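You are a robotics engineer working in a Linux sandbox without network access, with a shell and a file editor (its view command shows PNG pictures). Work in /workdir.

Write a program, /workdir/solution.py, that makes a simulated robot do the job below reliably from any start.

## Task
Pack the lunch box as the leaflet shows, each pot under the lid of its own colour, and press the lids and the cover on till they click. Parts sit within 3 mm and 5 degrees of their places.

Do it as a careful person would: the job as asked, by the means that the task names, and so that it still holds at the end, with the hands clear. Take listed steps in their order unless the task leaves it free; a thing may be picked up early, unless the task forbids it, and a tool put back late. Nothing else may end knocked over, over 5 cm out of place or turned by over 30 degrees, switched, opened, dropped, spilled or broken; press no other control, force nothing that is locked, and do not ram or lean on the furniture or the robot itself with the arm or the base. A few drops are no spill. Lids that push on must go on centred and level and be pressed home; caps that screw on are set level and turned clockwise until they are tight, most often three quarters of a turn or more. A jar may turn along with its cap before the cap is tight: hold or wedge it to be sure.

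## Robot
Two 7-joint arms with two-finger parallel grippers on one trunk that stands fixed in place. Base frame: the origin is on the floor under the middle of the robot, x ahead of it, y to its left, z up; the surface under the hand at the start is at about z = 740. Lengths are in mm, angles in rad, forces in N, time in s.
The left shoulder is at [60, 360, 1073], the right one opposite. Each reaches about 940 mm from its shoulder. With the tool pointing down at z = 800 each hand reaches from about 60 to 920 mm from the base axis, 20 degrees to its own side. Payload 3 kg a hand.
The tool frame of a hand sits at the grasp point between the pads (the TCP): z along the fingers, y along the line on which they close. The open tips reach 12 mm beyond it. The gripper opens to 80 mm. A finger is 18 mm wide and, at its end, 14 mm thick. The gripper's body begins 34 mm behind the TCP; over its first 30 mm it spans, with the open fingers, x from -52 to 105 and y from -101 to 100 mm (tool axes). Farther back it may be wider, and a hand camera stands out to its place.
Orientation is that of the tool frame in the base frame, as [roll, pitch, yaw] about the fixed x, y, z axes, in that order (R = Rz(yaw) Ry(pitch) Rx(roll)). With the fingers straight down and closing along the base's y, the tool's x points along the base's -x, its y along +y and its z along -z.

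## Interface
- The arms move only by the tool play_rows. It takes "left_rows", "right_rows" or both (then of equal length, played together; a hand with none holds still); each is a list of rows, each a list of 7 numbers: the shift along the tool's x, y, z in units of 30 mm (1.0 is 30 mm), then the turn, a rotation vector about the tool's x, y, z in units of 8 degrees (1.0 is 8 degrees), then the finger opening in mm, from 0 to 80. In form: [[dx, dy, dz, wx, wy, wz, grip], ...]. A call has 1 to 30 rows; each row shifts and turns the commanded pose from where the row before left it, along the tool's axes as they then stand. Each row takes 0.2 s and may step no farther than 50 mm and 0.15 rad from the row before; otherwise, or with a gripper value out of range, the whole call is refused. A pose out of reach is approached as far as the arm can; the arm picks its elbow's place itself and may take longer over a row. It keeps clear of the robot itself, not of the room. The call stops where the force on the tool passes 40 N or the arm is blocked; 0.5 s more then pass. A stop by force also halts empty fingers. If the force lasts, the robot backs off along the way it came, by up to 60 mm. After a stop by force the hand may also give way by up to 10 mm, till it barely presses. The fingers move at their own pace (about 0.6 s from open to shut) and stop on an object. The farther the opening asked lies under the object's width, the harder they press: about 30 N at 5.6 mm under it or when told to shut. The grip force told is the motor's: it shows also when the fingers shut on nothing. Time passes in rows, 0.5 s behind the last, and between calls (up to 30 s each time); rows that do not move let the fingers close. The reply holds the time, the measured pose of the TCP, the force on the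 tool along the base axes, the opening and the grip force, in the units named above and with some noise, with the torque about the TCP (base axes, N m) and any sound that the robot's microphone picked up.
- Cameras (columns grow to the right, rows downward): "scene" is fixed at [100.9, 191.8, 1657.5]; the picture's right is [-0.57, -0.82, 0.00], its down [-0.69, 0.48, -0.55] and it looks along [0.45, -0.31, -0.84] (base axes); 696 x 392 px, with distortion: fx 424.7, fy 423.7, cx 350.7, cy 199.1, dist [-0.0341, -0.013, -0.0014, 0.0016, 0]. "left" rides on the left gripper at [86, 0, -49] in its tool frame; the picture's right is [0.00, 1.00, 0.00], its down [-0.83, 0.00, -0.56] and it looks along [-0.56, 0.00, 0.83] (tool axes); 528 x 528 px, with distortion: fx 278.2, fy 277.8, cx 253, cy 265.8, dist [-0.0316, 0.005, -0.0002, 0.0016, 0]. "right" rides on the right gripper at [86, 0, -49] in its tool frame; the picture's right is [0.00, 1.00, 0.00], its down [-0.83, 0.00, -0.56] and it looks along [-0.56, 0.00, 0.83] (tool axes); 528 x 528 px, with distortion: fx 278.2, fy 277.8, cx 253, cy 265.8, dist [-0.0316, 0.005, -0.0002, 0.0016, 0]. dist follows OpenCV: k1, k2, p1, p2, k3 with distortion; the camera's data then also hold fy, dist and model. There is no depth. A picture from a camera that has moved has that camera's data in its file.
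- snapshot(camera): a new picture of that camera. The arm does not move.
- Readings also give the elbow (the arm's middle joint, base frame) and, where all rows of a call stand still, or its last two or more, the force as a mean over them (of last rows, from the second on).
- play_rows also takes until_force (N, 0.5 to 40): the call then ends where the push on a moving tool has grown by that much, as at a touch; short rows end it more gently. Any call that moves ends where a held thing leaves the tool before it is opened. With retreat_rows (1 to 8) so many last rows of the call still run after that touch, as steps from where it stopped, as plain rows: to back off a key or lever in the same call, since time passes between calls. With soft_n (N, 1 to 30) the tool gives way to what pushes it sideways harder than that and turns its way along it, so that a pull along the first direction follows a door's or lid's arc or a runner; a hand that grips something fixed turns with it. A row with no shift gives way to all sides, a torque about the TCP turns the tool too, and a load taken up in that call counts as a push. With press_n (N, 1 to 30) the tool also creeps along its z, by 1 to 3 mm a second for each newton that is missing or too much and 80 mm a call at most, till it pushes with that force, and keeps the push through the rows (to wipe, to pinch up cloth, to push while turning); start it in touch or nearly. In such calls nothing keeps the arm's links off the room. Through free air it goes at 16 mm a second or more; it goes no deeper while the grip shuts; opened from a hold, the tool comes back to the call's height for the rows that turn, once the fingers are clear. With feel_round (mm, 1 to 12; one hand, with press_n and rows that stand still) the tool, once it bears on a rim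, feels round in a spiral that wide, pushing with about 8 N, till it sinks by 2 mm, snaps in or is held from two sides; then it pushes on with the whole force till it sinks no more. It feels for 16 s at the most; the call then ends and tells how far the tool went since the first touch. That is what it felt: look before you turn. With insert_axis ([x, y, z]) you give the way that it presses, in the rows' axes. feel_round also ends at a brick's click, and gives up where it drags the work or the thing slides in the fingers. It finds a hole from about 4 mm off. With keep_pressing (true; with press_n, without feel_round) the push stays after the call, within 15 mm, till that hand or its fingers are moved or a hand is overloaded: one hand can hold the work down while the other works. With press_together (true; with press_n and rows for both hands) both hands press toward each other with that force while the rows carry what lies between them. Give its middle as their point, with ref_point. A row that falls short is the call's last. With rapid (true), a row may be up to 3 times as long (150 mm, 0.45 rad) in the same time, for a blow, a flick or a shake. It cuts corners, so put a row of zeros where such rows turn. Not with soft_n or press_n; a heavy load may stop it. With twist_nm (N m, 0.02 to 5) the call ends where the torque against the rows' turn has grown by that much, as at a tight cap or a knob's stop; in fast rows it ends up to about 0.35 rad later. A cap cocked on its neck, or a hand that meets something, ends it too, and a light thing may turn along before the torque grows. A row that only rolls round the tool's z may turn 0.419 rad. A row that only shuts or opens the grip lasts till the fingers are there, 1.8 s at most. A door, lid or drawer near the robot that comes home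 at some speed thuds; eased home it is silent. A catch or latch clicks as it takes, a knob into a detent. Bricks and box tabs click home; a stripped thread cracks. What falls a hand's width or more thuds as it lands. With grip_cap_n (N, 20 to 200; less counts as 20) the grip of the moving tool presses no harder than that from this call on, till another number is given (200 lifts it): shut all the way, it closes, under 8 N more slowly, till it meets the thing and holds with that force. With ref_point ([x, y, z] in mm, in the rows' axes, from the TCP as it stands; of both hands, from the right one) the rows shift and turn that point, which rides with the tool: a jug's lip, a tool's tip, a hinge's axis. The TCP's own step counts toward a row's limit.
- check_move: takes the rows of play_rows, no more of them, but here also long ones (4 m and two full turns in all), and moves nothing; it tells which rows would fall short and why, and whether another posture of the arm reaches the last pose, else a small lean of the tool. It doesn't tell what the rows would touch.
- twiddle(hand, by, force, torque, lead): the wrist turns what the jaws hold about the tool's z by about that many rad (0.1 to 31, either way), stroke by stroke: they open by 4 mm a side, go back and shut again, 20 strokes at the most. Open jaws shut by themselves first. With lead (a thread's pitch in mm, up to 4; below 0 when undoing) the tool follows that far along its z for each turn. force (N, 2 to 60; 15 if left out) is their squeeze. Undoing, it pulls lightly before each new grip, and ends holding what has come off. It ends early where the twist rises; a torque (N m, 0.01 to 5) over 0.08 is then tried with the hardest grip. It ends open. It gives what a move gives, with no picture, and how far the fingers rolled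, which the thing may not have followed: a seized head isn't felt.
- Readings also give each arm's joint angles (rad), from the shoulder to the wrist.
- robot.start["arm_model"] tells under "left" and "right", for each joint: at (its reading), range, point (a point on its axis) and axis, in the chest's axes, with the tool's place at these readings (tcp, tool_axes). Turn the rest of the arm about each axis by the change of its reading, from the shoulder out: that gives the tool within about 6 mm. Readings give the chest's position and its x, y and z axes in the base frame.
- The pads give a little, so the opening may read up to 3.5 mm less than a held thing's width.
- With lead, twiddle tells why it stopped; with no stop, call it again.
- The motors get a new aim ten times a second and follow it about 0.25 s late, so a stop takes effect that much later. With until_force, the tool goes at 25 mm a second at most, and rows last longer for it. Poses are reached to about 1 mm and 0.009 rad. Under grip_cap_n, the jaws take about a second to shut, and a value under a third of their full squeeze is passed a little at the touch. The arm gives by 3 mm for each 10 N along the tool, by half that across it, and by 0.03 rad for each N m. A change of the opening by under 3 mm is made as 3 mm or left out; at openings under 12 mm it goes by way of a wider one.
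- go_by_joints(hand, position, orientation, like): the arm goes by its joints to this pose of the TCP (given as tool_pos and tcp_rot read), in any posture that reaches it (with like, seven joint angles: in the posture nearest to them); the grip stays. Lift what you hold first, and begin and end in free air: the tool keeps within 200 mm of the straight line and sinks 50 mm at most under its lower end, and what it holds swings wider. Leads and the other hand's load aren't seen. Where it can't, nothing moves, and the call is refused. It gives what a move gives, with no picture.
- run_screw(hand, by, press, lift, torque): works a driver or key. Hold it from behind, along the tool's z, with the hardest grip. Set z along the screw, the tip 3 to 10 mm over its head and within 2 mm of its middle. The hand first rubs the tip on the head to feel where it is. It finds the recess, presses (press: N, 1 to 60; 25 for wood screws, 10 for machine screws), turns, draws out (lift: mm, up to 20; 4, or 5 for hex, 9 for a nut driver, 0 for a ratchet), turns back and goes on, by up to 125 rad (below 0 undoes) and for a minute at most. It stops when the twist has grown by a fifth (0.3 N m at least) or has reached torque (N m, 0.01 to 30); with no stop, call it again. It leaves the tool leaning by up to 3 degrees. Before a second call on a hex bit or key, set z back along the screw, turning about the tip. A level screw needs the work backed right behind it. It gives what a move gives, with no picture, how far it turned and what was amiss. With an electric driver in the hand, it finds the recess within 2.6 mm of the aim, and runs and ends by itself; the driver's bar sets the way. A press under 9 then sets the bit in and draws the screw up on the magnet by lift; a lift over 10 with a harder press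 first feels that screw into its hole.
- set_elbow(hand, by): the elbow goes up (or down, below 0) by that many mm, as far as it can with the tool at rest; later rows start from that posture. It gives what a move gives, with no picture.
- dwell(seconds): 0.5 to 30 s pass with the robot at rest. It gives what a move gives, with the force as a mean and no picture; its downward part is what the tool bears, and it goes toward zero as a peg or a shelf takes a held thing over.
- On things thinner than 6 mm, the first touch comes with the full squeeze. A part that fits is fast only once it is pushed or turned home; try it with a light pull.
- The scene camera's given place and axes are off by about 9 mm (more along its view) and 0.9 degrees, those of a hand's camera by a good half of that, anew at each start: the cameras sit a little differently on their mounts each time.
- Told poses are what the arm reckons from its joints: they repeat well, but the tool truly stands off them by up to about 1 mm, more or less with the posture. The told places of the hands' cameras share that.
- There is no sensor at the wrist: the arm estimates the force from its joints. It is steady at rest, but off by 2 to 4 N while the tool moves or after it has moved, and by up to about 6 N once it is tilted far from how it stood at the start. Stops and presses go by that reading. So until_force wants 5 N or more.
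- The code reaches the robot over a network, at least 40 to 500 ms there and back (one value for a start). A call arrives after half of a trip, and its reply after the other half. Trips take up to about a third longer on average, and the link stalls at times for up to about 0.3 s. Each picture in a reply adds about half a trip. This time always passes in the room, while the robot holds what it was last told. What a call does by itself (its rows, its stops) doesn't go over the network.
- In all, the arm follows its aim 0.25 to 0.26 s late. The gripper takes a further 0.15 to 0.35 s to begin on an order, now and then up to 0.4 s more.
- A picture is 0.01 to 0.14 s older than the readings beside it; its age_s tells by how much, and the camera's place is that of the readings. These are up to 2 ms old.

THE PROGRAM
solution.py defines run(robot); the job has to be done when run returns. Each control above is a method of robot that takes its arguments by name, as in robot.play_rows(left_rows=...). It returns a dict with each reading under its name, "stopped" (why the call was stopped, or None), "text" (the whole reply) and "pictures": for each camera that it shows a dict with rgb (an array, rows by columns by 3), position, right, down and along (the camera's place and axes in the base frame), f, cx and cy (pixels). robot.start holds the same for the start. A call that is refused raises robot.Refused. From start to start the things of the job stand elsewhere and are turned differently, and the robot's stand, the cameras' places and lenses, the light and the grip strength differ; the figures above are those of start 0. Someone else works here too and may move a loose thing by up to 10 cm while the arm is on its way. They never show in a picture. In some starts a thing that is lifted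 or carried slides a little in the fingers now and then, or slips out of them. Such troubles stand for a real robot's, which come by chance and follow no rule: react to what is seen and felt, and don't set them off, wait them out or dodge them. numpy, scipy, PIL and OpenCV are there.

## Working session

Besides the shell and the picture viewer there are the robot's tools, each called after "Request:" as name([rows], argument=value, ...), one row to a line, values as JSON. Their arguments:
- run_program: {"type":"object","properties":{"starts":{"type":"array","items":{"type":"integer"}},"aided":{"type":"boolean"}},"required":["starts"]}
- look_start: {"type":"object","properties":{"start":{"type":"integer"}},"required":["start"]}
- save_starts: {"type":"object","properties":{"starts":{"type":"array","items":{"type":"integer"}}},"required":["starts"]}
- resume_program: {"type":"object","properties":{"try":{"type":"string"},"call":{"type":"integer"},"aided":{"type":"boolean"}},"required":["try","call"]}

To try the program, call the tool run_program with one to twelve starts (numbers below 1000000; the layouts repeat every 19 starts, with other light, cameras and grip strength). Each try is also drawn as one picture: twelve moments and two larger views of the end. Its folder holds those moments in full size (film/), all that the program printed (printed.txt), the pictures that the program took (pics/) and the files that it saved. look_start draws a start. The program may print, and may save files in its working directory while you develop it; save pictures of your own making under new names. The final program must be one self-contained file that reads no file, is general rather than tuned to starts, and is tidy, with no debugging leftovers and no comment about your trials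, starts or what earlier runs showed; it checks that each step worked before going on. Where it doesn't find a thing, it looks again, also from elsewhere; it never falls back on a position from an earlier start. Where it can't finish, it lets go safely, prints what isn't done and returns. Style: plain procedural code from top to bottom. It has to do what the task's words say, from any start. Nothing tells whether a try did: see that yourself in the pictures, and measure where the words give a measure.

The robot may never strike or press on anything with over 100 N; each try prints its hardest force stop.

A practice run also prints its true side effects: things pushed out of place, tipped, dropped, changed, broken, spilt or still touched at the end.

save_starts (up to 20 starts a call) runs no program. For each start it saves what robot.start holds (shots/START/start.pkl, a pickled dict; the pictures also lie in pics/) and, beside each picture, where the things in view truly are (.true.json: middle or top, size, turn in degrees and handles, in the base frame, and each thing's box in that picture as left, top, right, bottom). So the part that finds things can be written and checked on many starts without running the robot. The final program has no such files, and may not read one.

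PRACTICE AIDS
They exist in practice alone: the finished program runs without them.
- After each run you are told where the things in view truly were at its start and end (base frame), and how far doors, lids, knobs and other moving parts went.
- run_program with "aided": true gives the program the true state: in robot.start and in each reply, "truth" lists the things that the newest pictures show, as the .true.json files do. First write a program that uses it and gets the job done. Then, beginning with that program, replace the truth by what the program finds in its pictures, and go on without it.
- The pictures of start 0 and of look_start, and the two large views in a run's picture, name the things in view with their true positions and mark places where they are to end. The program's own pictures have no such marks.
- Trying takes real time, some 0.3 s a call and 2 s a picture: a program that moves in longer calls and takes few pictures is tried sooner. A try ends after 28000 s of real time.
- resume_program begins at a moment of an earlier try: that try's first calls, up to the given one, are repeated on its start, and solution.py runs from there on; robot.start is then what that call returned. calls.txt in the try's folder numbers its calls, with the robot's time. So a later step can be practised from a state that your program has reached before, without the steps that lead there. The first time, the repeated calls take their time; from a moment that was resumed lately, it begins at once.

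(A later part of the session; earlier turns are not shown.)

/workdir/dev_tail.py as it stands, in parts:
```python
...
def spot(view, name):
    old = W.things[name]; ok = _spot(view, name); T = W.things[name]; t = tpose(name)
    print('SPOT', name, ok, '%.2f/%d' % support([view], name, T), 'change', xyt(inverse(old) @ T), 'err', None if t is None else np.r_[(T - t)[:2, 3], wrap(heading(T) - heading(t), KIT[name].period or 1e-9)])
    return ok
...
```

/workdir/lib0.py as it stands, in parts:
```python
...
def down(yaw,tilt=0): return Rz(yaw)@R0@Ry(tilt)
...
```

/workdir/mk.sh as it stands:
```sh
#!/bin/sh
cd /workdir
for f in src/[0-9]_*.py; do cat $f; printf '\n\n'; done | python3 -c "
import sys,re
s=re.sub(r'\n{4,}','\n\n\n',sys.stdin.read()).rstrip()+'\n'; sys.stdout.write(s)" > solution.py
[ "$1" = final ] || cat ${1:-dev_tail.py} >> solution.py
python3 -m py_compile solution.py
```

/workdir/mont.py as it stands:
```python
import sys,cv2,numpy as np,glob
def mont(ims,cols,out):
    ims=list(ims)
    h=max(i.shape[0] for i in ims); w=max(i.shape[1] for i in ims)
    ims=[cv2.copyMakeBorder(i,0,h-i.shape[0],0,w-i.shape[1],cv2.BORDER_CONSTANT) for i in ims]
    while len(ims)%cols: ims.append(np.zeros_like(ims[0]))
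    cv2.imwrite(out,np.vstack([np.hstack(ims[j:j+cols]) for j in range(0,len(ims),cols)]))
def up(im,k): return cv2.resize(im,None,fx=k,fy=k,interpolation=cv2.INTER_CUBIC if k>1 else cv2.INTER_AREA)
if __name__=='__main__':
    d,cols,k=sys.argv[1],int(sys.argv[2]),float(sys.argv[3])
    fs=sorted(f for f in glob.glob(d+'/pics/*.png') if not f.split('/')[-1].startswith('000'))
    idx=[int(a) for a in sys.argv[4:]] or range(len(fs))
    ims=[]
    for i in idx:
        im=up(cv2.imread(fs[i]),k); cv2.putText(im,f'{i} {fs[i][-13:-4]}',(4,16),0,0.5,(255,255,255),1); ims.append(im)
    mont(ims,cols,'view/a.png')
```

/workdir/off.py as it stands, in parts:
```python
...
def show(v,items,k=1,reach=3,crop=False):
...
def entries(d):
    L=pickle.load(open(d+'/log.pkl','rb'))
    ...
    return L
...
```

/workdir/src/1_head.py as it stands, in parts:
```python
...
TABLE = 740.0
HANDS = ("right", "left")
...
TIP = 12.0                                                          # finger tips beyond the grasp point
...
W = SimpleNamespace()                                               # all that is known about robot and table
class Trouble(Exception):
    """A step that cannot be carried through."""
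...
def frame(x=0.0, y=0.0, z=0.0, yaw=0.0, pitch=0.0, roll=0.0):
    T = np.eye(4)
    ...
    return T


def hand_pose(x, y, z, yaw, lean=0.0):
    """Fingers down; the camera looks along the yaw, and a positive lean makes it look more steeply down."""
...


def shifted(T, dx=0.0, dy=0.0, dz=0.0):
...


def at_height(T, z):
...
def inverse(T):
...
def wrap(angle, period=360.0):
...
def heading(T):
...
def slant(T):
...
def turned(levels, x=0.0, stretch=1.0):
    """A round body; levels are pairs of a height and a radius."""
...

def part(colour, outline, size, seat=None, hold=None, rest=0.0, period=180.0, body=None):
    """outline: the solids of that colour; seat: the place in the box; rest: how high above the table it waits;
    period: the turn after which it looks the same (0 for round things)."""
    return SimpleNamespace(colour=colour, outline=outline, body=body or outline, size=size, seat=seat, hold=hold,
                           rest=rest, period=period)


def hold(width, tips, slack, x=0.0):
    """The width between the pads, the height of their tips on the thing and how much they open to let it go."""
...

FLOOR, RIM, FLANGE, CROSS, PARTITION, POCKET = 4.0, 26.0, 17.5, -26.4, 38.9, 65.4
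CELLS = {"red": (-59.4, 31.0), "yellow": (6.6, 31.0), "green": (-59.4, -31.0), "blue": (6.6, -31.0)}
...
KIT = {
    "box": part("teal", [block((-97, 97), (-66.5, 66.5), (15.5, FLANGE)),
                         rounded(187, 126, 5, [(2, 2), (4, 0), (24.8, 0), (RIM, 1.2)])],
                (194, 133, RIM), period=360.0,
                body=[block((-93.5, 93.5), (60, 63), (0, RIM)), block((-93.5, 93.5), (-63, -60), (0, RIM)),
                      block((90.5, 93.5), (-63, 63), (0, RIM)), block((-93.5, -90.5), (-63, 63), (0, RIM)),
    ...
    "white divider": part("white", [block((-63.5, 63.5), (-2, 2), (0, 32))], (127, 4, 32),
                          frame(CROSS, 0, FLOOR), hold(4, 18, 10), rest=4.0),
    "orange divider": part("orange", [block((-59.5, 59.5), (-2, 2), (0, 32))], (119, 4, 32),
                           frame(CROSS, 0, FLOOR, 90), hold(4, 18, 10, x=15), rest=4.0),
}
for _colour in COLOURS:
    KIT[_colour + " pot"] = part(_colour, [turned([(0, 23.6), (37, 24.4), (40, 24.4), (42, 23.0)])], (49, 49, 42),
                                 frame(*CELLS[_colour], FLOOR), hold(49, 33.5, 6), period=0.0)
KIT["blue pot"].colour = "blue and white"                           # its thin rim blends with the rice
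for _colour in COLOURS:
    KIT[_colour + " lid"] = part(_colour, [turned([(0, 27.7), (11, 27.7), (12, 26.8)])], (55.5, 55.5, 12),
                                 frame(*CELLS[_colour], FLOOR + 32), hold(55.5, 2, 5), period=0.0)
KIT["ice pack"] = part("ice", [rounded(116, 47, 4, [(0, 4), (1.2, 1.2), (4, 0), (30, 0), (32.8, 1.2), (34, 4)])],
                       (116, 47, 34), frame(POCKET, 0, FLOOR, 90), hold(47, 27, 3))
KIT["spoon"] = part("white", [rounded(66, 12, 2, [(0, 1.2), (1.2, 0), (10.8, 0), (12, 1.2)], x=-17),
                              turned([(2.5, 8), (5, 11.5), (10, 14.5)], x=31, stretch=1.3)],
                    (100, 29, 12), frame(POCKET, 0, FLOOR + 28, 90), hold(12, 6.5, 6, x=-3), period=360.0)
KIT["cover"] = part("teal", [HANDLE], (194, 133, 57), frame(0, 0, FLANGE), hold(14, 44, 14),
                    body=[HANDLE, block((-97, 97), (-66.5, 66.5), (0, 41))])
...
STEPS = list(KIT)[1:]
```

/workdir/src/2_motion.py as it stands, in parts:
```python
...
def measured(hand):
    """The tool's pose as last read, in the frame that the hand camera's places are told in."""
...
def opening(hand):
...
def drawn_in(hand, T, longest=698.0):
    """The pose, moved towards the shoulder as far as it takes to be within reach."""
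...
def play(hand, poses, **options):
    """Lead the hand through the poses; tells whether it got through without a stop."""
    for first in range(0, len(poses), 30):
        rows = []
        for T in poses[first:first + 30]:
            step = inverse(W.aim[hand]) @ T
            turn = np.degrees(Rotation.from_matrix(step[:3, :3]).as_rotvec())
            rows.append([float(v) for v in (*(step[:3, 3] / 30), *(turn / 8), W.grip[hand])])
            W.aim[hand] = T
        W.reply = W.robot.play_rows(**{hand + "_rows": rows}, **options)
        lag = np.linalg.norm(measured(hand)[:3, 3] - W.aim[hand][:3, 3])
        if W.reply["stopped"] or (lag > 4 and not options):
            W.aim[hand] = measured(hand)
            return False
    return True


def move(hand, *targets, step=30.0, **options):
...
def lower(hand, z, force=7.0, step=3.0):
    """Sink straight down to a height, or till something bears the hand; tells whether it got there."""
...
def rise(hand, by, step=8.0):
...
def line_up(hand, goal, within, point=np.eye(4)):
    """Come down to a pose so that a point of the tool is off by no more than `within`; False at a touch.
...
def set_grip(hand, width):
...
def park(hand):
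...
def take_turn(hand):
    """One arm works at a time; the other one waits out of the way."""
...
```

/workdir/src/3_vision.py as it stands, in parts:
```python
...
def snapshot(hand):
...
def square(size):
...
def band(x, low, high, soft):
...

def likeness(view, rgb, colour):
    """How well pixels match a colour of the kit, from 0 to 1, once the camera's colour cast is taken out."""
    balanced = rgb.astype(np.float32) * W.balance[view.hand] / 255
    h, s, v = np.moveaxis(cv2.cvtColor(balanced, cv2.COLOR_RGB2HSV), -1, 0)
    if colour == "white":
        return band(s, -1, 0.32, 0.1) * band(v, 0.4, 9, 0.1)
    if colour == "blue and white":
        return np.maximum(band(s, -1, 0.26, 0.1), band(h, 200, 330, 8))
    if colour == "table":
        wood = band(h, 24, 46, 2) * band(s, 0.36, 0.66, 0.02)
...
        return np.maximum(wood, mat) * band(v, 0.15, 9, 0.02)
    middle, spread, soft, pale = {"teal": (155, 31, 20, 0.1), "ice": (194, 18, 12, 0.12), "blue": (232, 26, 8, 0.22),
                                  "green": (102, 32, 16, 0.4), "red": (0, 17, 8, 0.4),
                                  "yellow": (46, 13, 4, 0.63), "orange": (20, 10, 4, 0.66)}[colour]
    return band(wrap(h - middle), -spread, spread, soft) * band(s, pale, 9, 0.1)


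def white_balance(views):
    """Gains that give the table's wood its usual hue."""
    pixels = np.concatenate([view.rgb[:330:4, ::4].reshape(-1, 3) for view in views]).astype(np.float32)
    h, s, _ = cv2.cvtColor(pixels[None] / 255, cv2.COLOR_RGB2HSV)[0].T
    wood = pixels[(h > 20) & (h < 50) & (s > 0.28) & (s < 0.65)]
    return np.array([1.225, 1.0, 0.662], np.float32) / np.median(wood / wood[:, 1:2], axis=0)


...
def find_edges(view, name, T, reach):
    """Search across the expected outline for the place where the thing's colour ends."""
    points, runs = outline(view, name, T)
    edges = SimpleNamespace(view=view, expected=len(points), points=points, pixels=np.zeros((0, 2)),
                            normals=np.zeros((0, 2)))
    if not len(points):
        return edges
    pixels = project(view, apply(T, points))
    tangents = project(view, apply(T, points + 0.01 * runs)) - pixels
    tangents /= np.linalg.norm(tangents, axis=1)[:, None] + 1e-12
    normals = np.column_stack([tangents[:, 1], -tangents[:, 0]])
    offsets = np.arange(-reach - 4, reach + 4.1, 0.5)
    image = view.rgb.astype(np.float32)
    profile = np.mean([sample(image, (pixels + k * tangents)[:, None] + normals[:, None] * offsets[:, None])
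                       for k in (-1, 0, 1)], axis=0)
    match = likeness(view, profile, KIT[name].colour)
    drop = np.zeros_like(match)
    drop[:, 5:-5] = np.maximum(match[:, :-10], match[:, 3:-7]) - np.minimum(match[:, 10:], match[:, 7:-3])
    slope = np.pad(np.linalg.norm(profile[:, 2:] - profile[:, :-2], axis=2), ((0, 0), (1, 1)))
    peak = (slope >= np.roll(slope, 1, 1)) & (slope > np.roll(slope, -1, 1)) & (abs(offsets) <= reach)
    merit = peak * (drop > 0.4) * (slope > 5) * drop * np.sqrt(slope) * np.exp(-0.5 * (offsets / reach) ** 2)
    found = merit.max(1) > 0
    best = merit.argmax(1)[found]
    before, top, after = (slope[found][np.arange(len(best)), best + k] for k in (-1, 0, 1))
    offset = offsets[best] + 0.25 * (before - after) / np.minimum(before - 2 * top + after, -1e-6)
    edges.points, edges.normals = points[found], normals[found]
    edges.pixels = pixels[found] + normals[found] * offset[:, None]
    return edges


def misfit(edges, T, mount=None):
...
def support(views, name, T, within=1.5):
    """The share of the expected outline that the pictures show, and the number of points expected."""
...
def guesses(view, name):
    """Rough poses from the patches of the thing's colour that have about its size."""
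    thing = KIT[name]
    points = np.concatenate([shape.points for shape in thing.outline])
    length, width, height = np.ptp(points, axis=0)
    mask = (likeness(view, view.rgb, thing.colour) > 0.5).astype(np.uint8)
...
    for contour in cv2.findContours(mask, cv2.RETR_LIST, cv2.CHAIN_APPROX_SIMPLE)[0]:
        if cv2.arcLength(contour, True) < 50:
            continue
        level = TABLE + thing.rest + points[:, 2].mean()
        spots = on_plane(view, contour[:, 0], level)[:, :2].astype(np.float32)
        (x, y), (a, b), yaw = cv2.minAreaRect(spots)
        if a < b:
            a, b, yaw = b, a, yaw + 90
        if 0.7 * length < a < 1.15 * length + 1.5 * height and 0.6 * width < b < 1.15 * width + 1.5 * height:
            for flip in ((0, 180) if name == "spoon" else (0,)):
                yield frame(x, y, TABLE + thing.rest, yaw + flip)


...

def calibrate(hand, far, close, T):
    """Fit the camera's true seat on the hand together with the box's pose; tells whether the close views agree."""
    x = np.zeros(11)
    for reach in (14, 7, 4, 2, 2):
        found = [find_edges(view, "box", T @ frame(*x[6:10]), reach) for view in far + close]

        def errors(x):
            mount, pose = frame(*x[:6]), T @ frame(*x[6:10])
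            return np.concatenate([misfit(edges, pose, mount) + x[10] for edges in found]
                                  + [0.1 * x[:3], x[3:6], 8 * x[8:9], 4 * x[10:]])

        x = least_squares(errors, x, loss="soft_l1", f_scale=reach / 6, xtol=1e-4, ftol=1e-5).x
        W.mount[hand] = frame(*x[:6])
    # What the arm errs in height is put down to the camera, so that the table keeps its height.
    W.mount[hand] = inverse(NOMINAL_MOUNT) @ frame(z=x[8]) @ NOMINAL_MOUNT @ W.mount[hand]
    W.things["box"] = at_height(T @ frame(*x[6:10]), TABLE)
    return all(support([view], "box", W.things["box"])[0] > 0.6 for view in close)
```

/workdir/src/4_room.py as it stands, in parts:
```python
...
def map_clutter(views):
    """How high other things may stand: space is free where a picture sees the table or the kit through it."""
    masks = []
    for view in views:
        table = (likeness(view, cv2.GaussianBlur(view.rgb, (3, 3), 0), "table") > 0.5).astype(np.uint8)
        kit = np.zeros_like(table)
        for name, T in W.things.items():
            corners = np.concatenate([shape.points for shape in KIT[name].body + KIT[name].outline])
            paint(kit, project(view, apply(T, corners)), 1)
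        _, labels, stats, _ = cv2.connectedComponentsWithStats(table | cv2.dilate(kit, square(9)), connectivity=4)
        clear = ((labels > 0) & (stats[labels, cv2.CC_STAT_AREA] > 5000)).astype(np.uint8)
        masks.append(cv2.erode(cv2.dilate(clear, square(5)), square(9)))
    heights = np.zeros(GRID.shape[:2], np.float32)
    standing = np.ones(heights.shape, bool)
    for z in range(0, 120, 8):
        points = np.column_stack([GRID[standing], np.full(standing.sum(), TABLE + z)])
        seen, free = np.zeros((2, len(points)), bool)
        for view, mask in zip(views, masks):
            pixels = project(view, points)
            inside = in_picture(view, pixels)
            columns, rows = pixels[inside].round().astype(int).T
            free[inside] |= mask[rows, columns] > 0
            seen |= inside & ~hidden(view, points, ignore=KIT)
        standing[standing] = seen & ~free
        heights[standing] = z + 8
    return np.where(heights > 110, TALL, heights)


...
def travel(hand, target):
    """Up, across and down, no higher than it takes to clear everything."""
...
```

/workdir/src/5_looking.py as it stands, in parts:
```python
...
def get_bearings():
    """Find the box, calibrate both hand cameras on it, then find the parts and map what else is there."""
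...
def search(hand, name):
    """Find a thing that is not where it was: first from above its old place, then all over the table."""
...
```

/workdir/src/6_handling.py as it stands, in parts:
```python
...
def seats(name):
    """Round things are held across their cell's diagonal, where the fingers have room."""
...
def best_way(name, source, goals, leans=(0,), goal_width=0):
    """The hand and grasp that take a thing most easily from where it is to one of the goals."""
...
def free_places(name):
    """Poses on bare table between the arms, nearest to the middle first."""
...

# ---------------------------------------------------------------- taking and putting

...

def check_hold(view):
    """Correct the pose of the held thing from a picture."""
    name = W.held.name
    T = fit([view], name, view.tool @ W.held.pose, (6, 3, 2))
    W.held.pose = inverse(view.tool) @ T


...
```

View /workdir/view/a.png

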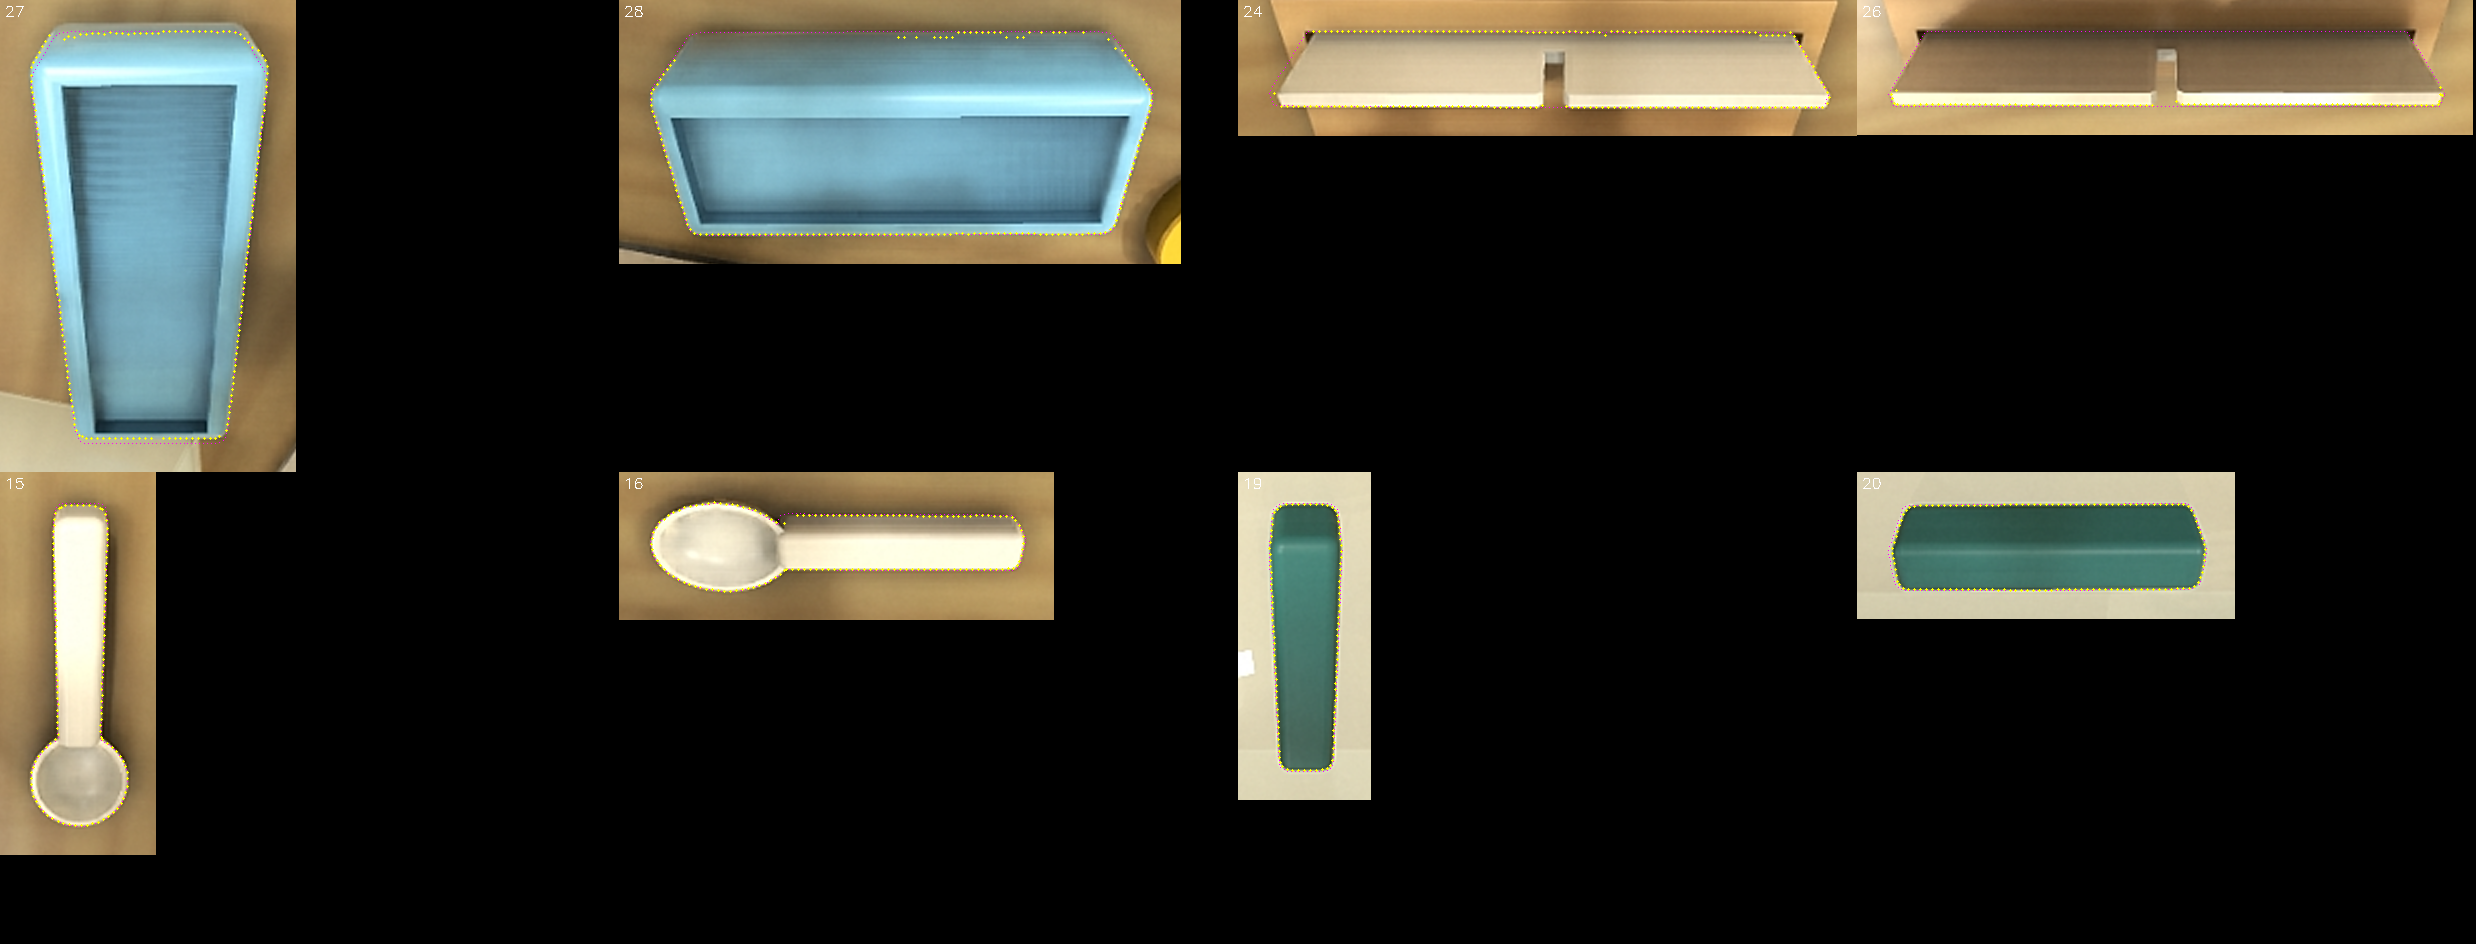

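```bash
cd /workdir; python3 - <<'E'
s=open('src/3_vision.py').read()
a=s.index('def likeness('); b=s.index('def white_balance(')
s=s[:a]+'''HUES = {"teal": (155, 31, 20, 0.1), "ice": (194, 18, 12, 0.12), "blue": (232, 26, 8, 0.22), "green": (102, 32, 16, 0.4),
        "red": (0, 17, 8, 0.4), "yellow": (46, 13, 4, 0.63), "orange": (20, 10, 4, 0.66)}   # hue, spread, blur, paleness


def likeness(view, rgb, colour):
    """How well pixels match a colour, from 0 to 1: one answer for each way in which that colour may show."""
    balanced = rgb.astype(np.float32) * W.balance[view.hand] / 255
    h, s, v = np.moveaxis(cv2.cvtColor(balanced, cv2.COLOR_RGB2HSV), -1, 0)
    pale = band(s, -1, 0.32, 0.1)
    if colour == "white":
        return [pale * band(v, 0.4, 9, 0.1)]
    if colour == "table":
        wood = band(h, 24, 46, 2) * band(s, 0.36, 0.66, 0.02)
        mat = band(h, 60, 102, 2) * band(s, 0.2, 0.48, 0.02)
        return [np.maximum(wood, mat) * band(v, 0.15, 9, 0.02)]
    middle, spread, soft, faint = HUES[colour]
    hue = band(wrap(h - middle), -spread, spread, soft)
    pure = hue * band(s, faint, 9, 0.1)
    return [pure, np.maximum(hue, pale)] if colour in ("ice", "blue") else [pure]   # the wood's glow turns blue grey


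'''+s[b:]
s=s.replace('''    match = likeness(view, profile, KIT[name].colour)
    drop = np.zeros_like(match)
    drop[:, 5:-5] = np.maximum(match[:, :-10], match[:, 3:-7]) - np.minimum(match[:, 10:], match[:, 7:-3])
''','''    drop = np.max([np.maximum(match[:, :-10], match[:, 3:-7]) - np.minimum(match[:, 10:], match[:, 7:-3])
                   for match in likeness(view, profile, KIT[name].colour)], axis=0)
    drop = np.pad(drop, ((0, 0), (5, 5)))
''')
s=s.replace('''    mask = (likeness(view, view.rgb, thing.colour) > 0.5).astype(np.uint8)
    mask = cv2.morphologyEx(mask, cv2.MORPH_CLOSE, square(5))
    for contour in cv2.findContours(mask, cv2.RETR_LIST, cv2.CHAIN_APPROX_SIMPLE)[0]:
''','''    contours = []
    for match in likeness(view, view.rgb, thing.colour):
        mask = cv2.morphologyEx((match > 0.5).astype(np.uint8), cv2.MORPH_CLOSE, square(5))
        contours += cv2.findContours(mask, cv2.RETR_LIST, cv2.CHAIN_APPROX_SIMPLE)[0]
    for contour in contours:
''')
a=s.index('def calibrate(')
s=s[:a]+'''def fit_mount(hand, views, T, reaches, turning):
    """Fit the camera's seat on the hand, its shift alone or its turn too, together with the box's pose."""
    for reach in reaches:
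        found = [find_edges(view, "box", T, reach) for view in views]

        def changed(x):
            return W.mount[hand] @ frame(*x[:3], *(turning * x[3:6])), T @ frame(x[6], x[7], turning * x[8], x[9])

        def errors(x):
            mount, pose = changed(x)
            return np.concatenate([misfit(edges, pose, mount) + x[10] for edges in found]
                                  + [0.1 * x[:3], x[3:6], 4 * x[8:9], 4 * x[10:]])

        x = least_squares(errors, np.zeros(11), loss="soft_l1", f_scale=reach / 6, xtol=1e-4, ftol=1e-5).x
        W.mount[hand], T = changed(x)
    return at_height(T, TABLE)


def calibrate(hand, far, close, box):
    """Calibrate a hand camera on the box; tells whether the close views agree.

    The last word on the camera's place goes to the views with the fingers straight down, as they are at work.
    """
    W.mount[hand] = np.eye(4)
    box = fit_mount(hand, far + close, box, (14, 7, 4, 2, 2), turning=True)
    W.things["box"] = fit_mount(hand, [view for view in close if slant(view.tool) < 5], box, (3, 2), turning=False)
    return all(support([view], "box", W.things["box"], 2.5)[0] > 0.6 for view in close)
'''
open('src/3_vision.py','w').write(s)
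s=open('src/1_head.py').read()
s=s.replace('''KIT["blue pot"].colour = "blue and white"                           # its thin rim blends with the rice
''','').replace("FLOOR + 32), hold(55.5","FLOOR + 33), hold(55.5")
s=s.replace("turned([(0, 23.6), (37, 24.4), (40, 24.4), (42, 23.0)])","turned([(0, 24.0), (37, 24.4), (40, 24.4), (42, 23.0)])")
open('src/1_head.py','w').write(s)
s=open('src/4_room.py').read()
s=s.replace('''"table") > 0.5)''','''"table")[0] > 0.5)''')
open('src/4_room.py','w').write(s)
E
python3 t9.py
python3 - <<'E'
from off import *
for d in ('runs/014_start8','runs/012_start8'):
    L=[e for e in entries(d) if e['hand']=='right']
    D=np.array([np.r_[e['tool'][:3,3]+e['state']['reading_offset']['right']-e['view'].tool[:3,3],np.degrees(Rotation.from_matrix(e['view'].tool[:3,:3].T@e['tool'][:3,:3]).as_rotvec())] for e in L]); print(D.mean(0),D.std(0))
print({k:v for k,v in L[0]['picture'].items() if k!='rgb'})
E
```

```text
True
[-0.12 -0.45 -4.06] [-0.16  0.16 -0.08]
box [ 567.72 -133.92  740.    164.73] dz -0.68 [-0.16  0.18] 0.99 [-0.16  0.19] 0.97 [-0.27 -0.06] 0.98 
red lid [562.16  23.27 740.    90.05] dz -0.47 [-0.26  0.05] 1.00 [-0.47 -0.06] 0.99 [-0.19  0.04] 0.97 [-0.38  0.07] 0.98 
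green pot [476.77 130.71 740.    89.6 ] dz -0.51 [-0.6   0.13] 0.87 [-0.21 -0.04] 0.87 [-0.33 -0.09] 0.82 [-0.54 -0.1 ] 0.69 
spoon [ 605.6  -370.12  740.    -84.65] dz -0.28 [-0.21 -0.04] 0.99 [-0.4  0.1] 0.98 [-0.04 -0.09] 0.98 [-0.09  0.01] 0.90 
cover [ 731.73 -357.2   740.     89.89] dz -0.55 [-0.25  0.06] 1.00 [-0.71  0.02] 1.00 [-0.24  0.05] 0.97 [-0.4   0.12] 0.98 
white divider [ 490.34 -363.18  744.     79.03] dz -0.80 [ 0.37 -0.03] 1.00 [-1.3   0.86] 0.93 [ 0.54 -0.05] 0.99 [ 0.63 -0.12] 0.19 
ice pack [ 751.47 -175.58  740.    106.68] dz -0.71 [-0.24 -0.02] 0.99 [-0.59 -0.16] 1.00 [ 0.13 -0.15] 0.95 
True
[-0.06 -0.21 -4.3 ] [-0.15  0.15 -0.11]
box [ 567.75 -133.85  740.    164.72] dz -0.26 [-0.07  0.09] 0.99 [0.1  0.26] 0.99 [-0.11 -0.01] 0.99 
red lid [562.18  23.24 740.    90.05] dz -0.10 [-0.02  0.09] 1.00 [-0.2  -0.01] 0.99 [0.1  0.08] 0.98 [-0.12  0.06] 0.96 
green pot [476.76 130.84 740.    89.6 ] dz -0.16 [-0.2   0.08] 0.89 [ 0.01 -0.11] 0.85 [-0.13  0.01] 0.81 [-0.19 -0.04] 0.69 
spoon [ 605.54 -370.1   740.    -84.67] dz 0.10 [0.04 0.04] 1.00 [-0.08  0.07] 0.98 [ 0.12 -0.13] 0.98 [0.12 0.08] 0.90 
cover [ 731.7  -357.19  740.     89.89] dz -0.18 [0.02 0.12] 1.00 [-0.36  0.12] 1.00 [0.03 0.07] 0.96 [-0.1  0.1] 0.98 
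white divider [ 490.36 -363.12  744.     79.02] dz -0.47 [ 0.6  -0.01] 1.00 [-0.99  0.65] 0.92 [0.61 0.  ] 0.99 [-0.34  0.06] 0.46 
ice pack [ 751.48 -175.61  740.    106.64] dz -0.32 [-0.08  0.01] 0.91 [-0.31 -0.08] 1.00 [ 0.75 -0.12] 0.89 
[ 0.56 -0.39 -0.15  0.01  0.02  0.05] [0.16 0.15 0.16 0.07 0.08 0.03]
[ 0.62 -0.34 -0.11  0.06  0.01  0.06] [0.2  0.2  0.19 0.06 0.06 0.03]
{'position': array([ 674.4, -174.6, 1089.5]), 'right': array([0., 1., 0.]), 'down': array([ 0.94, -0.  ,  0.33]), 'along': array([ 0.33,  0.  , -0.94]), 'f': 278.2, 'cx': 253.0, 'cy': 265.8, 'fy': 277.8, 'dist': array([-0.03,  0.01, -0.  ,  0.  ,  0.  ]), 'model': 'radial', 'age_s': 0.1}
```

```bash
cd /workdir; python3 - <<'E'
s=open('src/3_vision.py').read()
s=s.replace('''    pure = hue * band(s, faint, 9, 0.1)
''','''    if colour == "yellow":                                           # in glare it pales, but towards lemon
        s = s + 0.012 * (h - 44)
    pure = hue * band(s, faint, 9, 0.1)
''')
open('src/3_vision.py','w').write(s)

s=open('src/2_motion.py').read()
s=s.replace('''        lag = np''','''        W.snapped |= "snap" in W.reply["text"] or "click" in W.reply["text"]
        lag = np''')
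open('src/2_motion.py','w').write(s)

s=open('src/1_head.py').read()
s=s.replace('''def part(colour, outline, size, seat=None, hold=None, rest=0.0, period=180.0, body=None):''','''def part(colour, outline, size, seat=None, hold=None, fit=None, rest=0.0, period=180.0, body=None):''')
s=s.replace('''hold=hold,
                           rest''','''hold=hold,
                           fit=fit, rest''')
s=s.replace('''FLOOR, RIM, FLANGE,''','''def way_in(entry, stop, play):
    """Heights in the box of a thing's underside: where it may first touch and where it is let go; its play there."""
    return SimpleNamespace(entry=entry, stop=stop, play=play)


FLOOR, RIM, FLANGE,''')
s=s.replace("hold(4, 18, 10), rest","hold(4, 18, 10), way_in(RIM, FLOOR, 0.8), rest")
s=s.replace("hold(4, 18, 10, x=15), rest","hold(4, 18, 10, x=15), way_in(36, FLOOR, 0.8), rest")
s=s.replace("hold(49, 33.5, 6), period","hold(49, 33.5, 6), way_in(36, FLOOR, 1.5), period")
s=s.replace("hold(55.5, 2, 5), period","hold(55.5, 2, 5), way_in(46, 38, 1.2), period")
s=s.replace("hold(47, 27, 3))","hold(47, 27, 3), way_in(RIM, 11, 1.2))")
s=s.replace("hold(12, 6.5, 6, x=-3), period","hold(12, 6.5, 6, x=-3), way_in(38, 32, 1.2), period")
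s=s.replace("hold(14, 44, 14),","hold(14, 44, 14), way_in(RIM, 19, 1.0),")
open('src/1_head.py','w').write(s)

s=open('src/6_handling.py').read()
a=s.index('# ---------------------------------------------------------------- taking and putting')
s=s[:a]+'''def choose_way(name):
    """Straight into the box if one hand can do that with ease, else first to a place where it can."""
    way = best_way(name, W.things[name], seats(name))
    way.ferry = False
    if way.cost > 25 and not KIT[name].rest:
        ferry = best_way(name, W.things[name], free_places(name), (0, 12, 24, 36), KIT[name].hold.width + 8)
        ferry.ferry = True
        way = ferry if ferry.cost + 15 < way.cost else way
    if not np.isfinite(way.cost):
        raise Trouble(f"the {name} is out of reach")
    return way


# ---------------------------------------------------------------- taking and putting

NUDGES = ((0, 0, 0), (0, 0, 0), (1, 0, 0), (-1, 0, 0), (0, 1, 0), (0, -1, 0), (0, 0, 0.7), (0, 0, -0.7),
          (1, 1, 0), (-1, -1, 0), (1, -1, 0), (-1, 1, 0))            # x, y and yaw, in units of a thing's play


def depth(name):
    """How far the fingers reach down past a thing's top."""
    return KIT[name].size[2] - KIT[name].hold.tips


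def take(name, way):
    """Grasp a thing and lift it; tells whether it is in the hand."""
    hand, width = way.hand, KIT[name].hold.width
    take_turn(hand)
    W.things[name], W.grip[hand] = way.start, width + 12
    travel(hand, shifted(way.start @ way.grasp, dz=depth(name) + 28))
    if not spot(snapshot(hand), name):
        search(hand, name)
        return False
    goal = W.things[name] @ way.grasp
    if line_up(hand, shifted(goal, dz=depth(name) + 4), 0.4 if KIT[name].rest else 1.0) and lower(hand, goal[2, 3]):
        set_grip(hand, 0)
        if abs(opening(hand) + 0.7 - width) < 2.5:
            pose = inverse(measured(hand)) @ W.things.pop(name)
            W.held = SimpleNamespace(name=name, hand=hand, pose=pose)
            rise(hand, 24, step=4)
            return True
        set_grip(hand, width + 12)
    rise(hand, 50)
    return False


def let_go():
    """Open the fingers a little and draw them up past the thing."""
    name, hand = W.held.name, W.held.hand
    T = measured(hand) @ W.held.pose
    W.things[name], W.held = frame(*T[:3, 3], heading(T)), None
    set_grip(hand, KIT[name].hold.width + KIT[name].hold.slack)
    rise(hand, depth(name) + 14, step=4)


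def still_held(view):
    """Correct the pose of the held thing from a picture; tells whether it is still in the hand."""
    name, hand = W.held.name, W.held.hand
    if opening(hand) < KIT[name].hold.width - 3:
        W.things[name], W.held = at_height(view.tool @ W.held.pose, TABLE), None
        return False
    T = fit([view], name, view.tool @ W.held.pose, (8, 4, 2, 2))
    W.held.pose = inverse(view.tool) @ T
    return True


def put_down(pose):
    """Set the held thing down on the table."""
    name, hand = W.held.name, W.held.hand
    travel(hand, shifted(pose, dz=20) @ inverse(W.held.pose))
    if still_held(snapshot(hand)):
        goal = pose @ inverse(W.held.pose)
        line_up(hand, shifted(goal, dz=12), 0.4 if KIT[name].rest else 3, W.held.pose)
        lower(hand, goal[2, 3] - 2, step=1.5)
        let_go()
        W.things[name] = at_height(W.things[name], pose[2, 3])


def seat_of(name):
    """Where a thing goes, in the box's frame: lids and spoon follow the things that bear them."""
    bearer = "ice pack" if name == "spoon" else name.replace("lid", "pot")
    seat = KIT[name].seat.copy()
    if bearer != name:
        seat[:2, 3] = (inverse(W.things["box"]) @ W.things[bearer])[:2, 3]
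    return seat


def insert(name, way):
    """Set the held thing into its seat; tells whether it went all the way down."""
    hand, fit_in = way.hand, KIT[name].fit
    turn = frame(yaw=heading(way.goal) - heading(W.things["box"] @ KIT[name].seat))
    for nudge in NUDGES:
        hover = frame(*W.things["box"][:2, 3], TABLE + 72, heading(W.things["box"] @ KIT[name].seat @ turn))
        travel(hand, drawn_in(hand, hover @ inverse(W.held.pose)))
        view = snapshot(hand)
        if not still_held(view):
            return False
        if name != "cover" and not spot(view, "box"):
            search(hand, "box")
            continue
        x, y, yaw = fit_in.play * np.array(nudge)
        seat = W.things["box"] @ seat_of(name) @ turn @ frame(x, y, 0, yaw)
        high, entry, stop = (at_height(seat, TABLE + z) @ inverse(W.held.pose) for z in (64, fit_in.entry, fit_in.stop))
        move(hand, high)
        if line_up(hand, shifted(entry, dz=2.5), 0.38 * fit_in.play, W.held.pose):
            lower(hand, stop[2, 3] - 1, step=1.0)
        print(name, "short by", round(measured(hand)[2, 3] - stop[2, 3], 1))
        if measured(hand)[2, 3] < stop[2, 3] + 2.5:
            return True
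        move(hand, high, step=6)
    return False


def press_home(hand, name):
    """Press on a lid or on the cover with the shut fingers; tells whether it clicked."""
    top = W.things[name] @ frame(z=KIT[name].size[2])
    goal = hand_pose(*top[:3, 3], heading(W.aim[hand])) @ frame(z=-TIP)
    move(hand, shifted(goal, dz=10))
    set_grip(hand, 0)
    for force in (26, 36):
        if not W.snapped:
            lower(hand, goal[2, 3] - 22, force, step=1.0)
            print(name, "pressed to", round(measured(hand)[2, 3] - TIP - TABLE, 1), force, W.snapped)
    rise(hand, 15)
    return W.snapped


def look_at_box(hand):
    """A picture of the whole box from above, with its pose brought up to date."""
    take_turn(hand)
    for _ in range(3):
        W.grip[hand] = 80.0
        travel(hand, drawn_in(hand, hand_pose(*W.things["box"][:2, 3], TABLE + 105, heading(W.aim[hand]))))
        view = snapshot(hand)
        if spot(view, "box"):
            return view
        search(hand, "box")
    raise Trouble("the box was lost from sight")


def pack(name):
    for _ in range(7):
        if name not in W.things:
            search("right", name)
        way = choose_way(name)
        if name == "cover":
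            look_at_box(way.hand)
        if not take(name, way):
            continue
        if way.ferry:
            put_down(way.goal)
            continue
        W.snapped = False
        if not insert(name, way):
            if W.held:
                put_down(W.things.get(name, way.start))
            continue
        let_go()
        W.packed.append(name)
        if name.endswith(("lid", "cover")):
            press_home(way.hand, name)
        W.things[name] = at_height(W.things[name], TABLE + KIT[name].seat[2, 3])
        old = W.things[name]
        view = look_at_box(way.hand)
        spot(view, name)
        print("PLACED", name, (inverse(W.things["box"] @ KIT[name].seat) @ W.things[name])[:2, 3])
        if name.endswith("pot"):
            W.things[name] = old
        return
    raise Trouble(f"the {name} could not be packed")


def run(robot):
    W.robot, W.reply, W.held, W.packed, W.snapped = robot, robot.start, None, [], False
    W.reading_offset = {hand: np.zeros(3) for hand in HANDS}
    W.aim = {hand: measured(hand) for hand in HANDS}
    W.grip = {hand: 80.0 for hand in HANDS}
    W.mount = {hand: np.eye(4) for hand in HANDS}
    try:
        get_bearings()
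        for name in STEPS:
            pack(name)
    except Trouble as trouble:
        print("Not done:", trouble)
    for hand in HANDS:
        park(hand)
'''
open('src/6_handling.py','w').write(s)
s=open('dev_tail.py').read()
s=s.replace("check_hold","still_held")
open('dev_tail.py','w').write(s)
E
cat > rep.sh <<'E'
#!/bin/sh
# compact report of a run
grep -vE '^  \[' $1/printed.txt | tr -s ' ' | sed 's/ err None//; s/ -\?0\. / /; s/change //' | cut -c1-110
E
chmod +x rep.sh; ./mk.sh
```

```text
(no output)
```

Request:
run_program(starts=[8])

```text
start 8: the program ran to its end; ended at 903 s after 502 calls; force stops 0; side effects: none; picture: runs/015_start8/film.png
truly, at the start (base frame, mm): lunch box middle [568.0, -135.0, 753.0], turned 165.0 degrees; white divider middle [491.0, -364.0, 760.0], turned -101.0 degrees; orange divider middle [532.0, -372.0, 760.0], turned -101.0 degrees; red pot middle [568.0, 147.0, 761.0], turned -84.0 degrees; yellow pot middle [678.0, 6.0, 761.0], turned -124.0 degrees; green pot middle [478.0, 130.0, 761.0], turned 64.0 degrees; blue pot middle [679.0, 161.0, 761.0], turned -156.0 degrees; ice pack middle [752.0, -177.0, 757.0], turned 17.0 degrees; picnic spoon middle [606.0, -371.0, 746.0], turned -175.0 degrees; red lid middle [563.0, 22.0, 746.0], turned 162.0 degrees; yellow lid middle [767.0, -54.0, 746.0], turned 22.0 degrees; green lid middle [334.0, -19.0, 746.0], turned -177.0 degrees; blue lid middle [806.0, 159.0, 746.0], turned 38.0 degrees; lunch box cover middle [732.0, -358.0, 768.0], turned -90.0 degrees; grinding cone middle [530.0, 285.0, 753.0], turned -90.0 degrees; dome nut middle [592.0, 285.0, 751.0], turned -90.0 degrees
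truly, at the end (base frame, mm): lunch box middle [569.0, -134.0, 753.0], turned 165.0 degrees; white divider middle [595.0, -141.0, 760.0], turned 165.0 degrees; orange divider middle [595.0, -141.0, 760.0], turned -105.0 degrees; red pot middle [617.0, -180.0, 765.0], turned -114.0 degrees; yellow pot middle [555.0, -162.0, 765.0], turned -173.0 degrees; green pot middle [636.0, -120.0, 765.0], turned 4.0 degrees; blue pot middle [571.0, -102.0, 765.0], turned -151.0 degrees; ice pack middle [507.0, -118.0, 761.0], turned -15.0 degrees; picnic spoon middle [507.0, -118.0, 779.0], turned 164.0 degrees; red lid middle [617.0, -180.0, 784.0], turned 107.0 degrees; yellow lid middle [555.0, -162.0, 783.0], turned 53.0 degrees; green lid middle [636.0, -120.0, 783.0], turned 74.0 degrees; blue lid middle [571.0, -102.0, 784.0], turned 41.0 degrees; lunch box cover middle [569.0, -134.0, 788.0], turned 165.0 degrees; napkin middle [423.0, -649.0, 759.0], its own corners [[512.0, -609.0, 741.0], [508.0, -707.0, 744.0], [405.0, -742.0, 741.0], [366.0, -538.0, 743.0]], 25% lying open; slotted block middle [511.0, -368.0, 746.0], turned -101.0 degrees
] w 79.9 0.0
  [468] search>survey>move l n=15 pos [ 539.6  198.2 1018. ] F [-0.1 -0.5 -0.5] w 79.9 0.0
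  [469] PIC 66 look_at_box>search>survey
  [470] search>survey>move l n=9 pos [ 750.8  200.3 1017.9] F [0.3 0.7 1.2] w 79.9 0.0
  [471] PIC 67 look_at_box>search>survey
  [472] search>survey>move l n=8 pos [ 683.2    9.3 1017.4] F [ 0.2 -0.3  0.1] w 79.9 0.2
  [473] PIC 68 look_at_box>search>survey
  [474] take_turn>park>move l n=23 pos [ 380.2  560.2 1020.8] F [ 1.3 -0.1 -0.5] w 79.9 0.0
  [475] search>survey>move r n=2 pos [ 377.8 -600.1 1020.3] F [-0.4  1.6 -0.2] w 79.7 0.0
  [476] search>survey>move r n=20 pos [ 745.1 -175.1 1020.8] F [-0.6  0.3  0.5] w 79.7 0.0
  [477] PIC 69 look_at_box>search>survey
  [478] search>survey>move r n=11 pos [ 758.3 -452.  1021.5] F [-0.4  0.8  0.3] w 79.7 0.0
  [479] PIC 70 look_at_box>search>survey
  [480] search>survey>move r n=9 pos [ 538.5 -450.9 1020.8] F [ 0.5  1.5 -0.1] w 79.7 0.0
  [481] PIC 71 look_at_box>search>survey
  [482] search>survey>move r n=12 pos [ 539.2 -130.6 1020. ] F [-0.7  1.3 -0.7] w 79.7 0.0
  [483] PIC 72 look_at_box>search>survey
  [484] take_turn>park>move r n=19 pos [ 377.8 -600.  1020.2] F [-0.5  2.1 -0.1] w 79.7 0.1
  [485] search>survey>move l n=2 pos [ 380.   560.  1020.7] F [ 0.8 -0.3  0.1] w 79.9 0.1
  [486] search>survey>move l n=12 pos [ 480.4  269.7 1020.3] F [0.1 0.  0.4] w 79.9 0.0
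  [487] PIC 73 look_at_box>search>survey
  [488] search>survey>move l n=9 pos [ 701.2  270.9 1019.1] F [0.8 0.7 0.1] w 79.9 0.0
  [489] PIC 74 look_at_box>search>survey
  [490] search>survey>move l n=9 pos [ 700.2   40.6 1019.6] F [ 0.8  0.  -0.4] w 79.9 0.1
  [491] PIC 75 look_at_box>search>survey
  [492] take_turn>park>move l n=23 pos [ 379.7  558.6 1021.3] F [ 1.3 -0.1 -0.9] w 79.9 0.1
  [493] search>survey>move r n=2 pos [ 377.8 -599.8 1020.1] F [-0.7  0.9 -0.4] w 79.7 0.1
  [494] search>survey>move r n=21 pos [ 699.1 -100.2 1019.4] F [-1.2  1.9  0.3] w 79.7 0.1
  [495] PIC 76 look_at_box>search>survey
  [496] search>survey>move r n=11 pos [ 698.2 -380.7 1020.3] F [ 0.  2. -1.] w 79.7 0.1
  [497] PIC 77 look_at_box>search>survey
  [498] search>survey>move r n=9 pos [ 478.1 -380.1 1019.6] F [ 0.   1.3 -0.2] w 79.7 0.0
  [499] PIC 78 look_at_box>search>survey
  [500] search>survey>move r n=12 pos [ 479.5  -59.4 1019.2] F [-0.1  1.7  0.5] w 79.7 0.1
  [501] PIC 79 look_at_box>search>survey
Not done: the box was not found
  [502] park>move r n=21 pos [ 378.2 -599.6 1019.9] F [0.4 1.5 0.4] w 79.7 0.0
```

```bash
cd /workdir; d=$(ls -d runs/* | tail -1); echo $d; ./rep.sh $d | grep -v 'SPOT box True'
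```

```text
runs/015_start8
TAKE white divider right cost 11.2 slant 0 [ 490.92 -362.79 744. 79.04] [ 592.64 -140.78 744. -14.82]
SPOT white divider True 0.99/165 [ 0.11 0.29 -0.05]
HOLD white divider [-0.98 0.1 -0.04] 1.00/142
white divider short by 0.1
SPOT white divider True 1.00/118 [ 0.46 -0.28 0.08]
PLACED white divider [-0.04 -0.1 ]
TAKE orange divider right cost 0.4 slant 0 [ 532.36 -371.77 744. 78.98] [ 592.99 -140.63 744. 74.66]
SPOT orange divider True 0.93/174 [ 0.4 0.84 -0.01]
HOLD orange divider [-0.66 -0.2 0.01] 0.99/169
orange divider short by 0.3
SPOT orange divider True 0.67/122 [ 0.18 -0.2 0.02]
PLACED orange divider [-0.84 -0.19]
TAKE red pot right cost 0.6 slant 0 [565.96 146.78 740. 59.48] [ 617.25 -179.98 744. 29.57]
SPOT red pot True 0.84/121 [ 1.12 -0.34 -0. ]
HOLD red pot [ 0.63 -0.16 0. ] 0.79/124
red pot short by -0.3
SPOT red pot True 0.68/72 [-1.27 0.61 0. ]
PLACED red pot [1.36 0.5 ]
TAKE yellow pot right cost 0.4 slant 0 [677.69 7.3 740. 78.52] [ 553.19 -161.97 744. 29.7 ]
SPOT yellow pot True 0.96/123 [-0.43 -0.4 0. ]
HOLD yellow pot [ 0.14 -0.22 0. ] 0.88/125
yellow pot short by 0.4
SPOT yellow pot True 0.78/120 [ 0.16 -0.14 0. ]
PLACED yellow pot [0.16 0.19]
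TAKE green pot right cost 0.4 slant 0 [476.71 130.2 740. 90.8 ] [ 633.2 -119.3 744. 29.7]
SPOT green pot True 0.76/123 [ 0.83 -0.15 -0. ]
HOLD green pot [ 0.45 0.53 -0. ] 0.87/124
green pot short by -0.0
SPOT green pot True 0.83/54 [-0.57 -0.21 -0. ]
PLACED green pot [-0.62 0.96]
TAKE blue pot left cost 1.3 slant 0 [677.77 162.51 740. -62.88] [ 569.42 -101.97 744. -60.3 ]
SPOT blue pot True 0.96/142 [ 1.44 0.23 -0. ]
HOLD blue pot [ 0.42 -0.5 0. ] 0.83/156
blue pot short by 0.3
SPOT blue pot True 0.64/138 [-0.85 -0.1 -0. ]
PLACED blue pot [ 1.06 -0.07]
TAKE red lid right cost 0.7 slant 0 [562.01 22.64 740. 44.47] [ 616.87 -179.16 777. 30.14]
SPOT red lid False 0.00/121 [ -0. 0. 0.]
TAKE red lid right cost 0.4 slant 0 [505.41 67.12 740. 85.2 ] [ 616.87 -179.16 777. 30.14]
SPOT red lid True 0.97/121 [-0.59 -0.46 -0. ]
HOLD red lid [ 0.11 0.28 -0. ] 0.92/110
red lid short by 0.2
SPOT red lid True 0.67/86 [ 0.85 -1.11 0. ]
PLACED red lid [-0.52 0.31]
TAKE yellow lid right cost 23.7 slant 0 [767.23 -52. 740. -0.69] [ 553.43 -161.78 777. 29.72]
SPOT yellow lid True 0.99/121 [-0.61 -0.92 -0. ]
HOLD yellow lid [ 0.29 0.2 0. ] 0.68/112
yellow lid short by 0.0
yellow lid pressed to 49.7 26 True
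SPOT yellow lid True 0.83/126 [0.01 0.35 0. ]
PLACED yellow lid [-0.21 -0.15]
TAKE green lid right cost 0.8 slant 0 [333.92 -19.31 740. 137.9 ] [ 633.51 -119.21 777. 29.74]
SPOT green lid True 0.95/119 [ 1.04 -0.11 0. ]
HOLD green lid [-0.03 0.02 -0. ] 0.85/112
green lid short by 5.6
HOLD green lid [-0.34 0.45 -0. ] 0.35/121
green lid short by 0.6
green lid pressed to 49.8 26 True
SPOT green lid True 0.64/84 [ 0.63 -0.49 -0. ]
PLACED green lid [-2.06 -0.24]
TAKE blue lid left cost 3.8 slant 0 [803.87 160.97 740. -60.97] [ 570.24 -101.51 777. -60.24]
SPOT blue lid True 0.95/139 [2.28 0.05 0. ]
HOLD blue lid [ 1.17 -0.58 0. ] 0.66/136
blue lid short by 5.3
HOLD blue lid [-0.01 0. -0. ] 0.67/136
blue lid short by -0.1
SPOT blue lid True 0.65/149 [-0.24 -0.13 0. ]
PLACED blue lid [ 0.31 -0.04]
TAKE ice pack right cost 110.5 slant 0 [ 752.05 -175.28 740. 106.81] [ 504.25 -117.08 744. 75.09]
SPOT ice pack True 0.87/206 [ 0.86 0.42 -0.17]
HOLD ice pack [-1.3 -0. 0.06] 0.78/223
ice pack short by -1.5
SPOT ice pack True 0.96/89 [ 0.18 -0.48 0.06]
PLACED ice pack [ 0.07 -0.03]
TAKE spoon right cost 3.0 slant 0 [ 606.16 -370.08 740. -84.71] [ 505.31 -116.28 772. -105.12]
SPOT spoon True 0.97/143 [ 0.25 -0.53 -0.05]
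HOLD spoon [-0.33 -0.28 -0.1 ] 0.92/106
spoon short by 0.8
SPOT spoon True 0.73/95 [-0.12 -1.24 1.2 ]
PLACED spoon [ 0.3 -0.87]
TAKE cover right cost 1.3 slant 0 [ 732. -357.25 740. 90. ] [ 568.47 -133.64 757.5 -15.29]
SPOT cover True 0.96/104 [-0.06 0.49 -0.08]
HOLD cover [ 0.22 0.43 -0.01] 0.87/82
cover short by -0.0
SPOT box False 0.00/0 [-0. 0. 0.]
Not done: the box was not found
```

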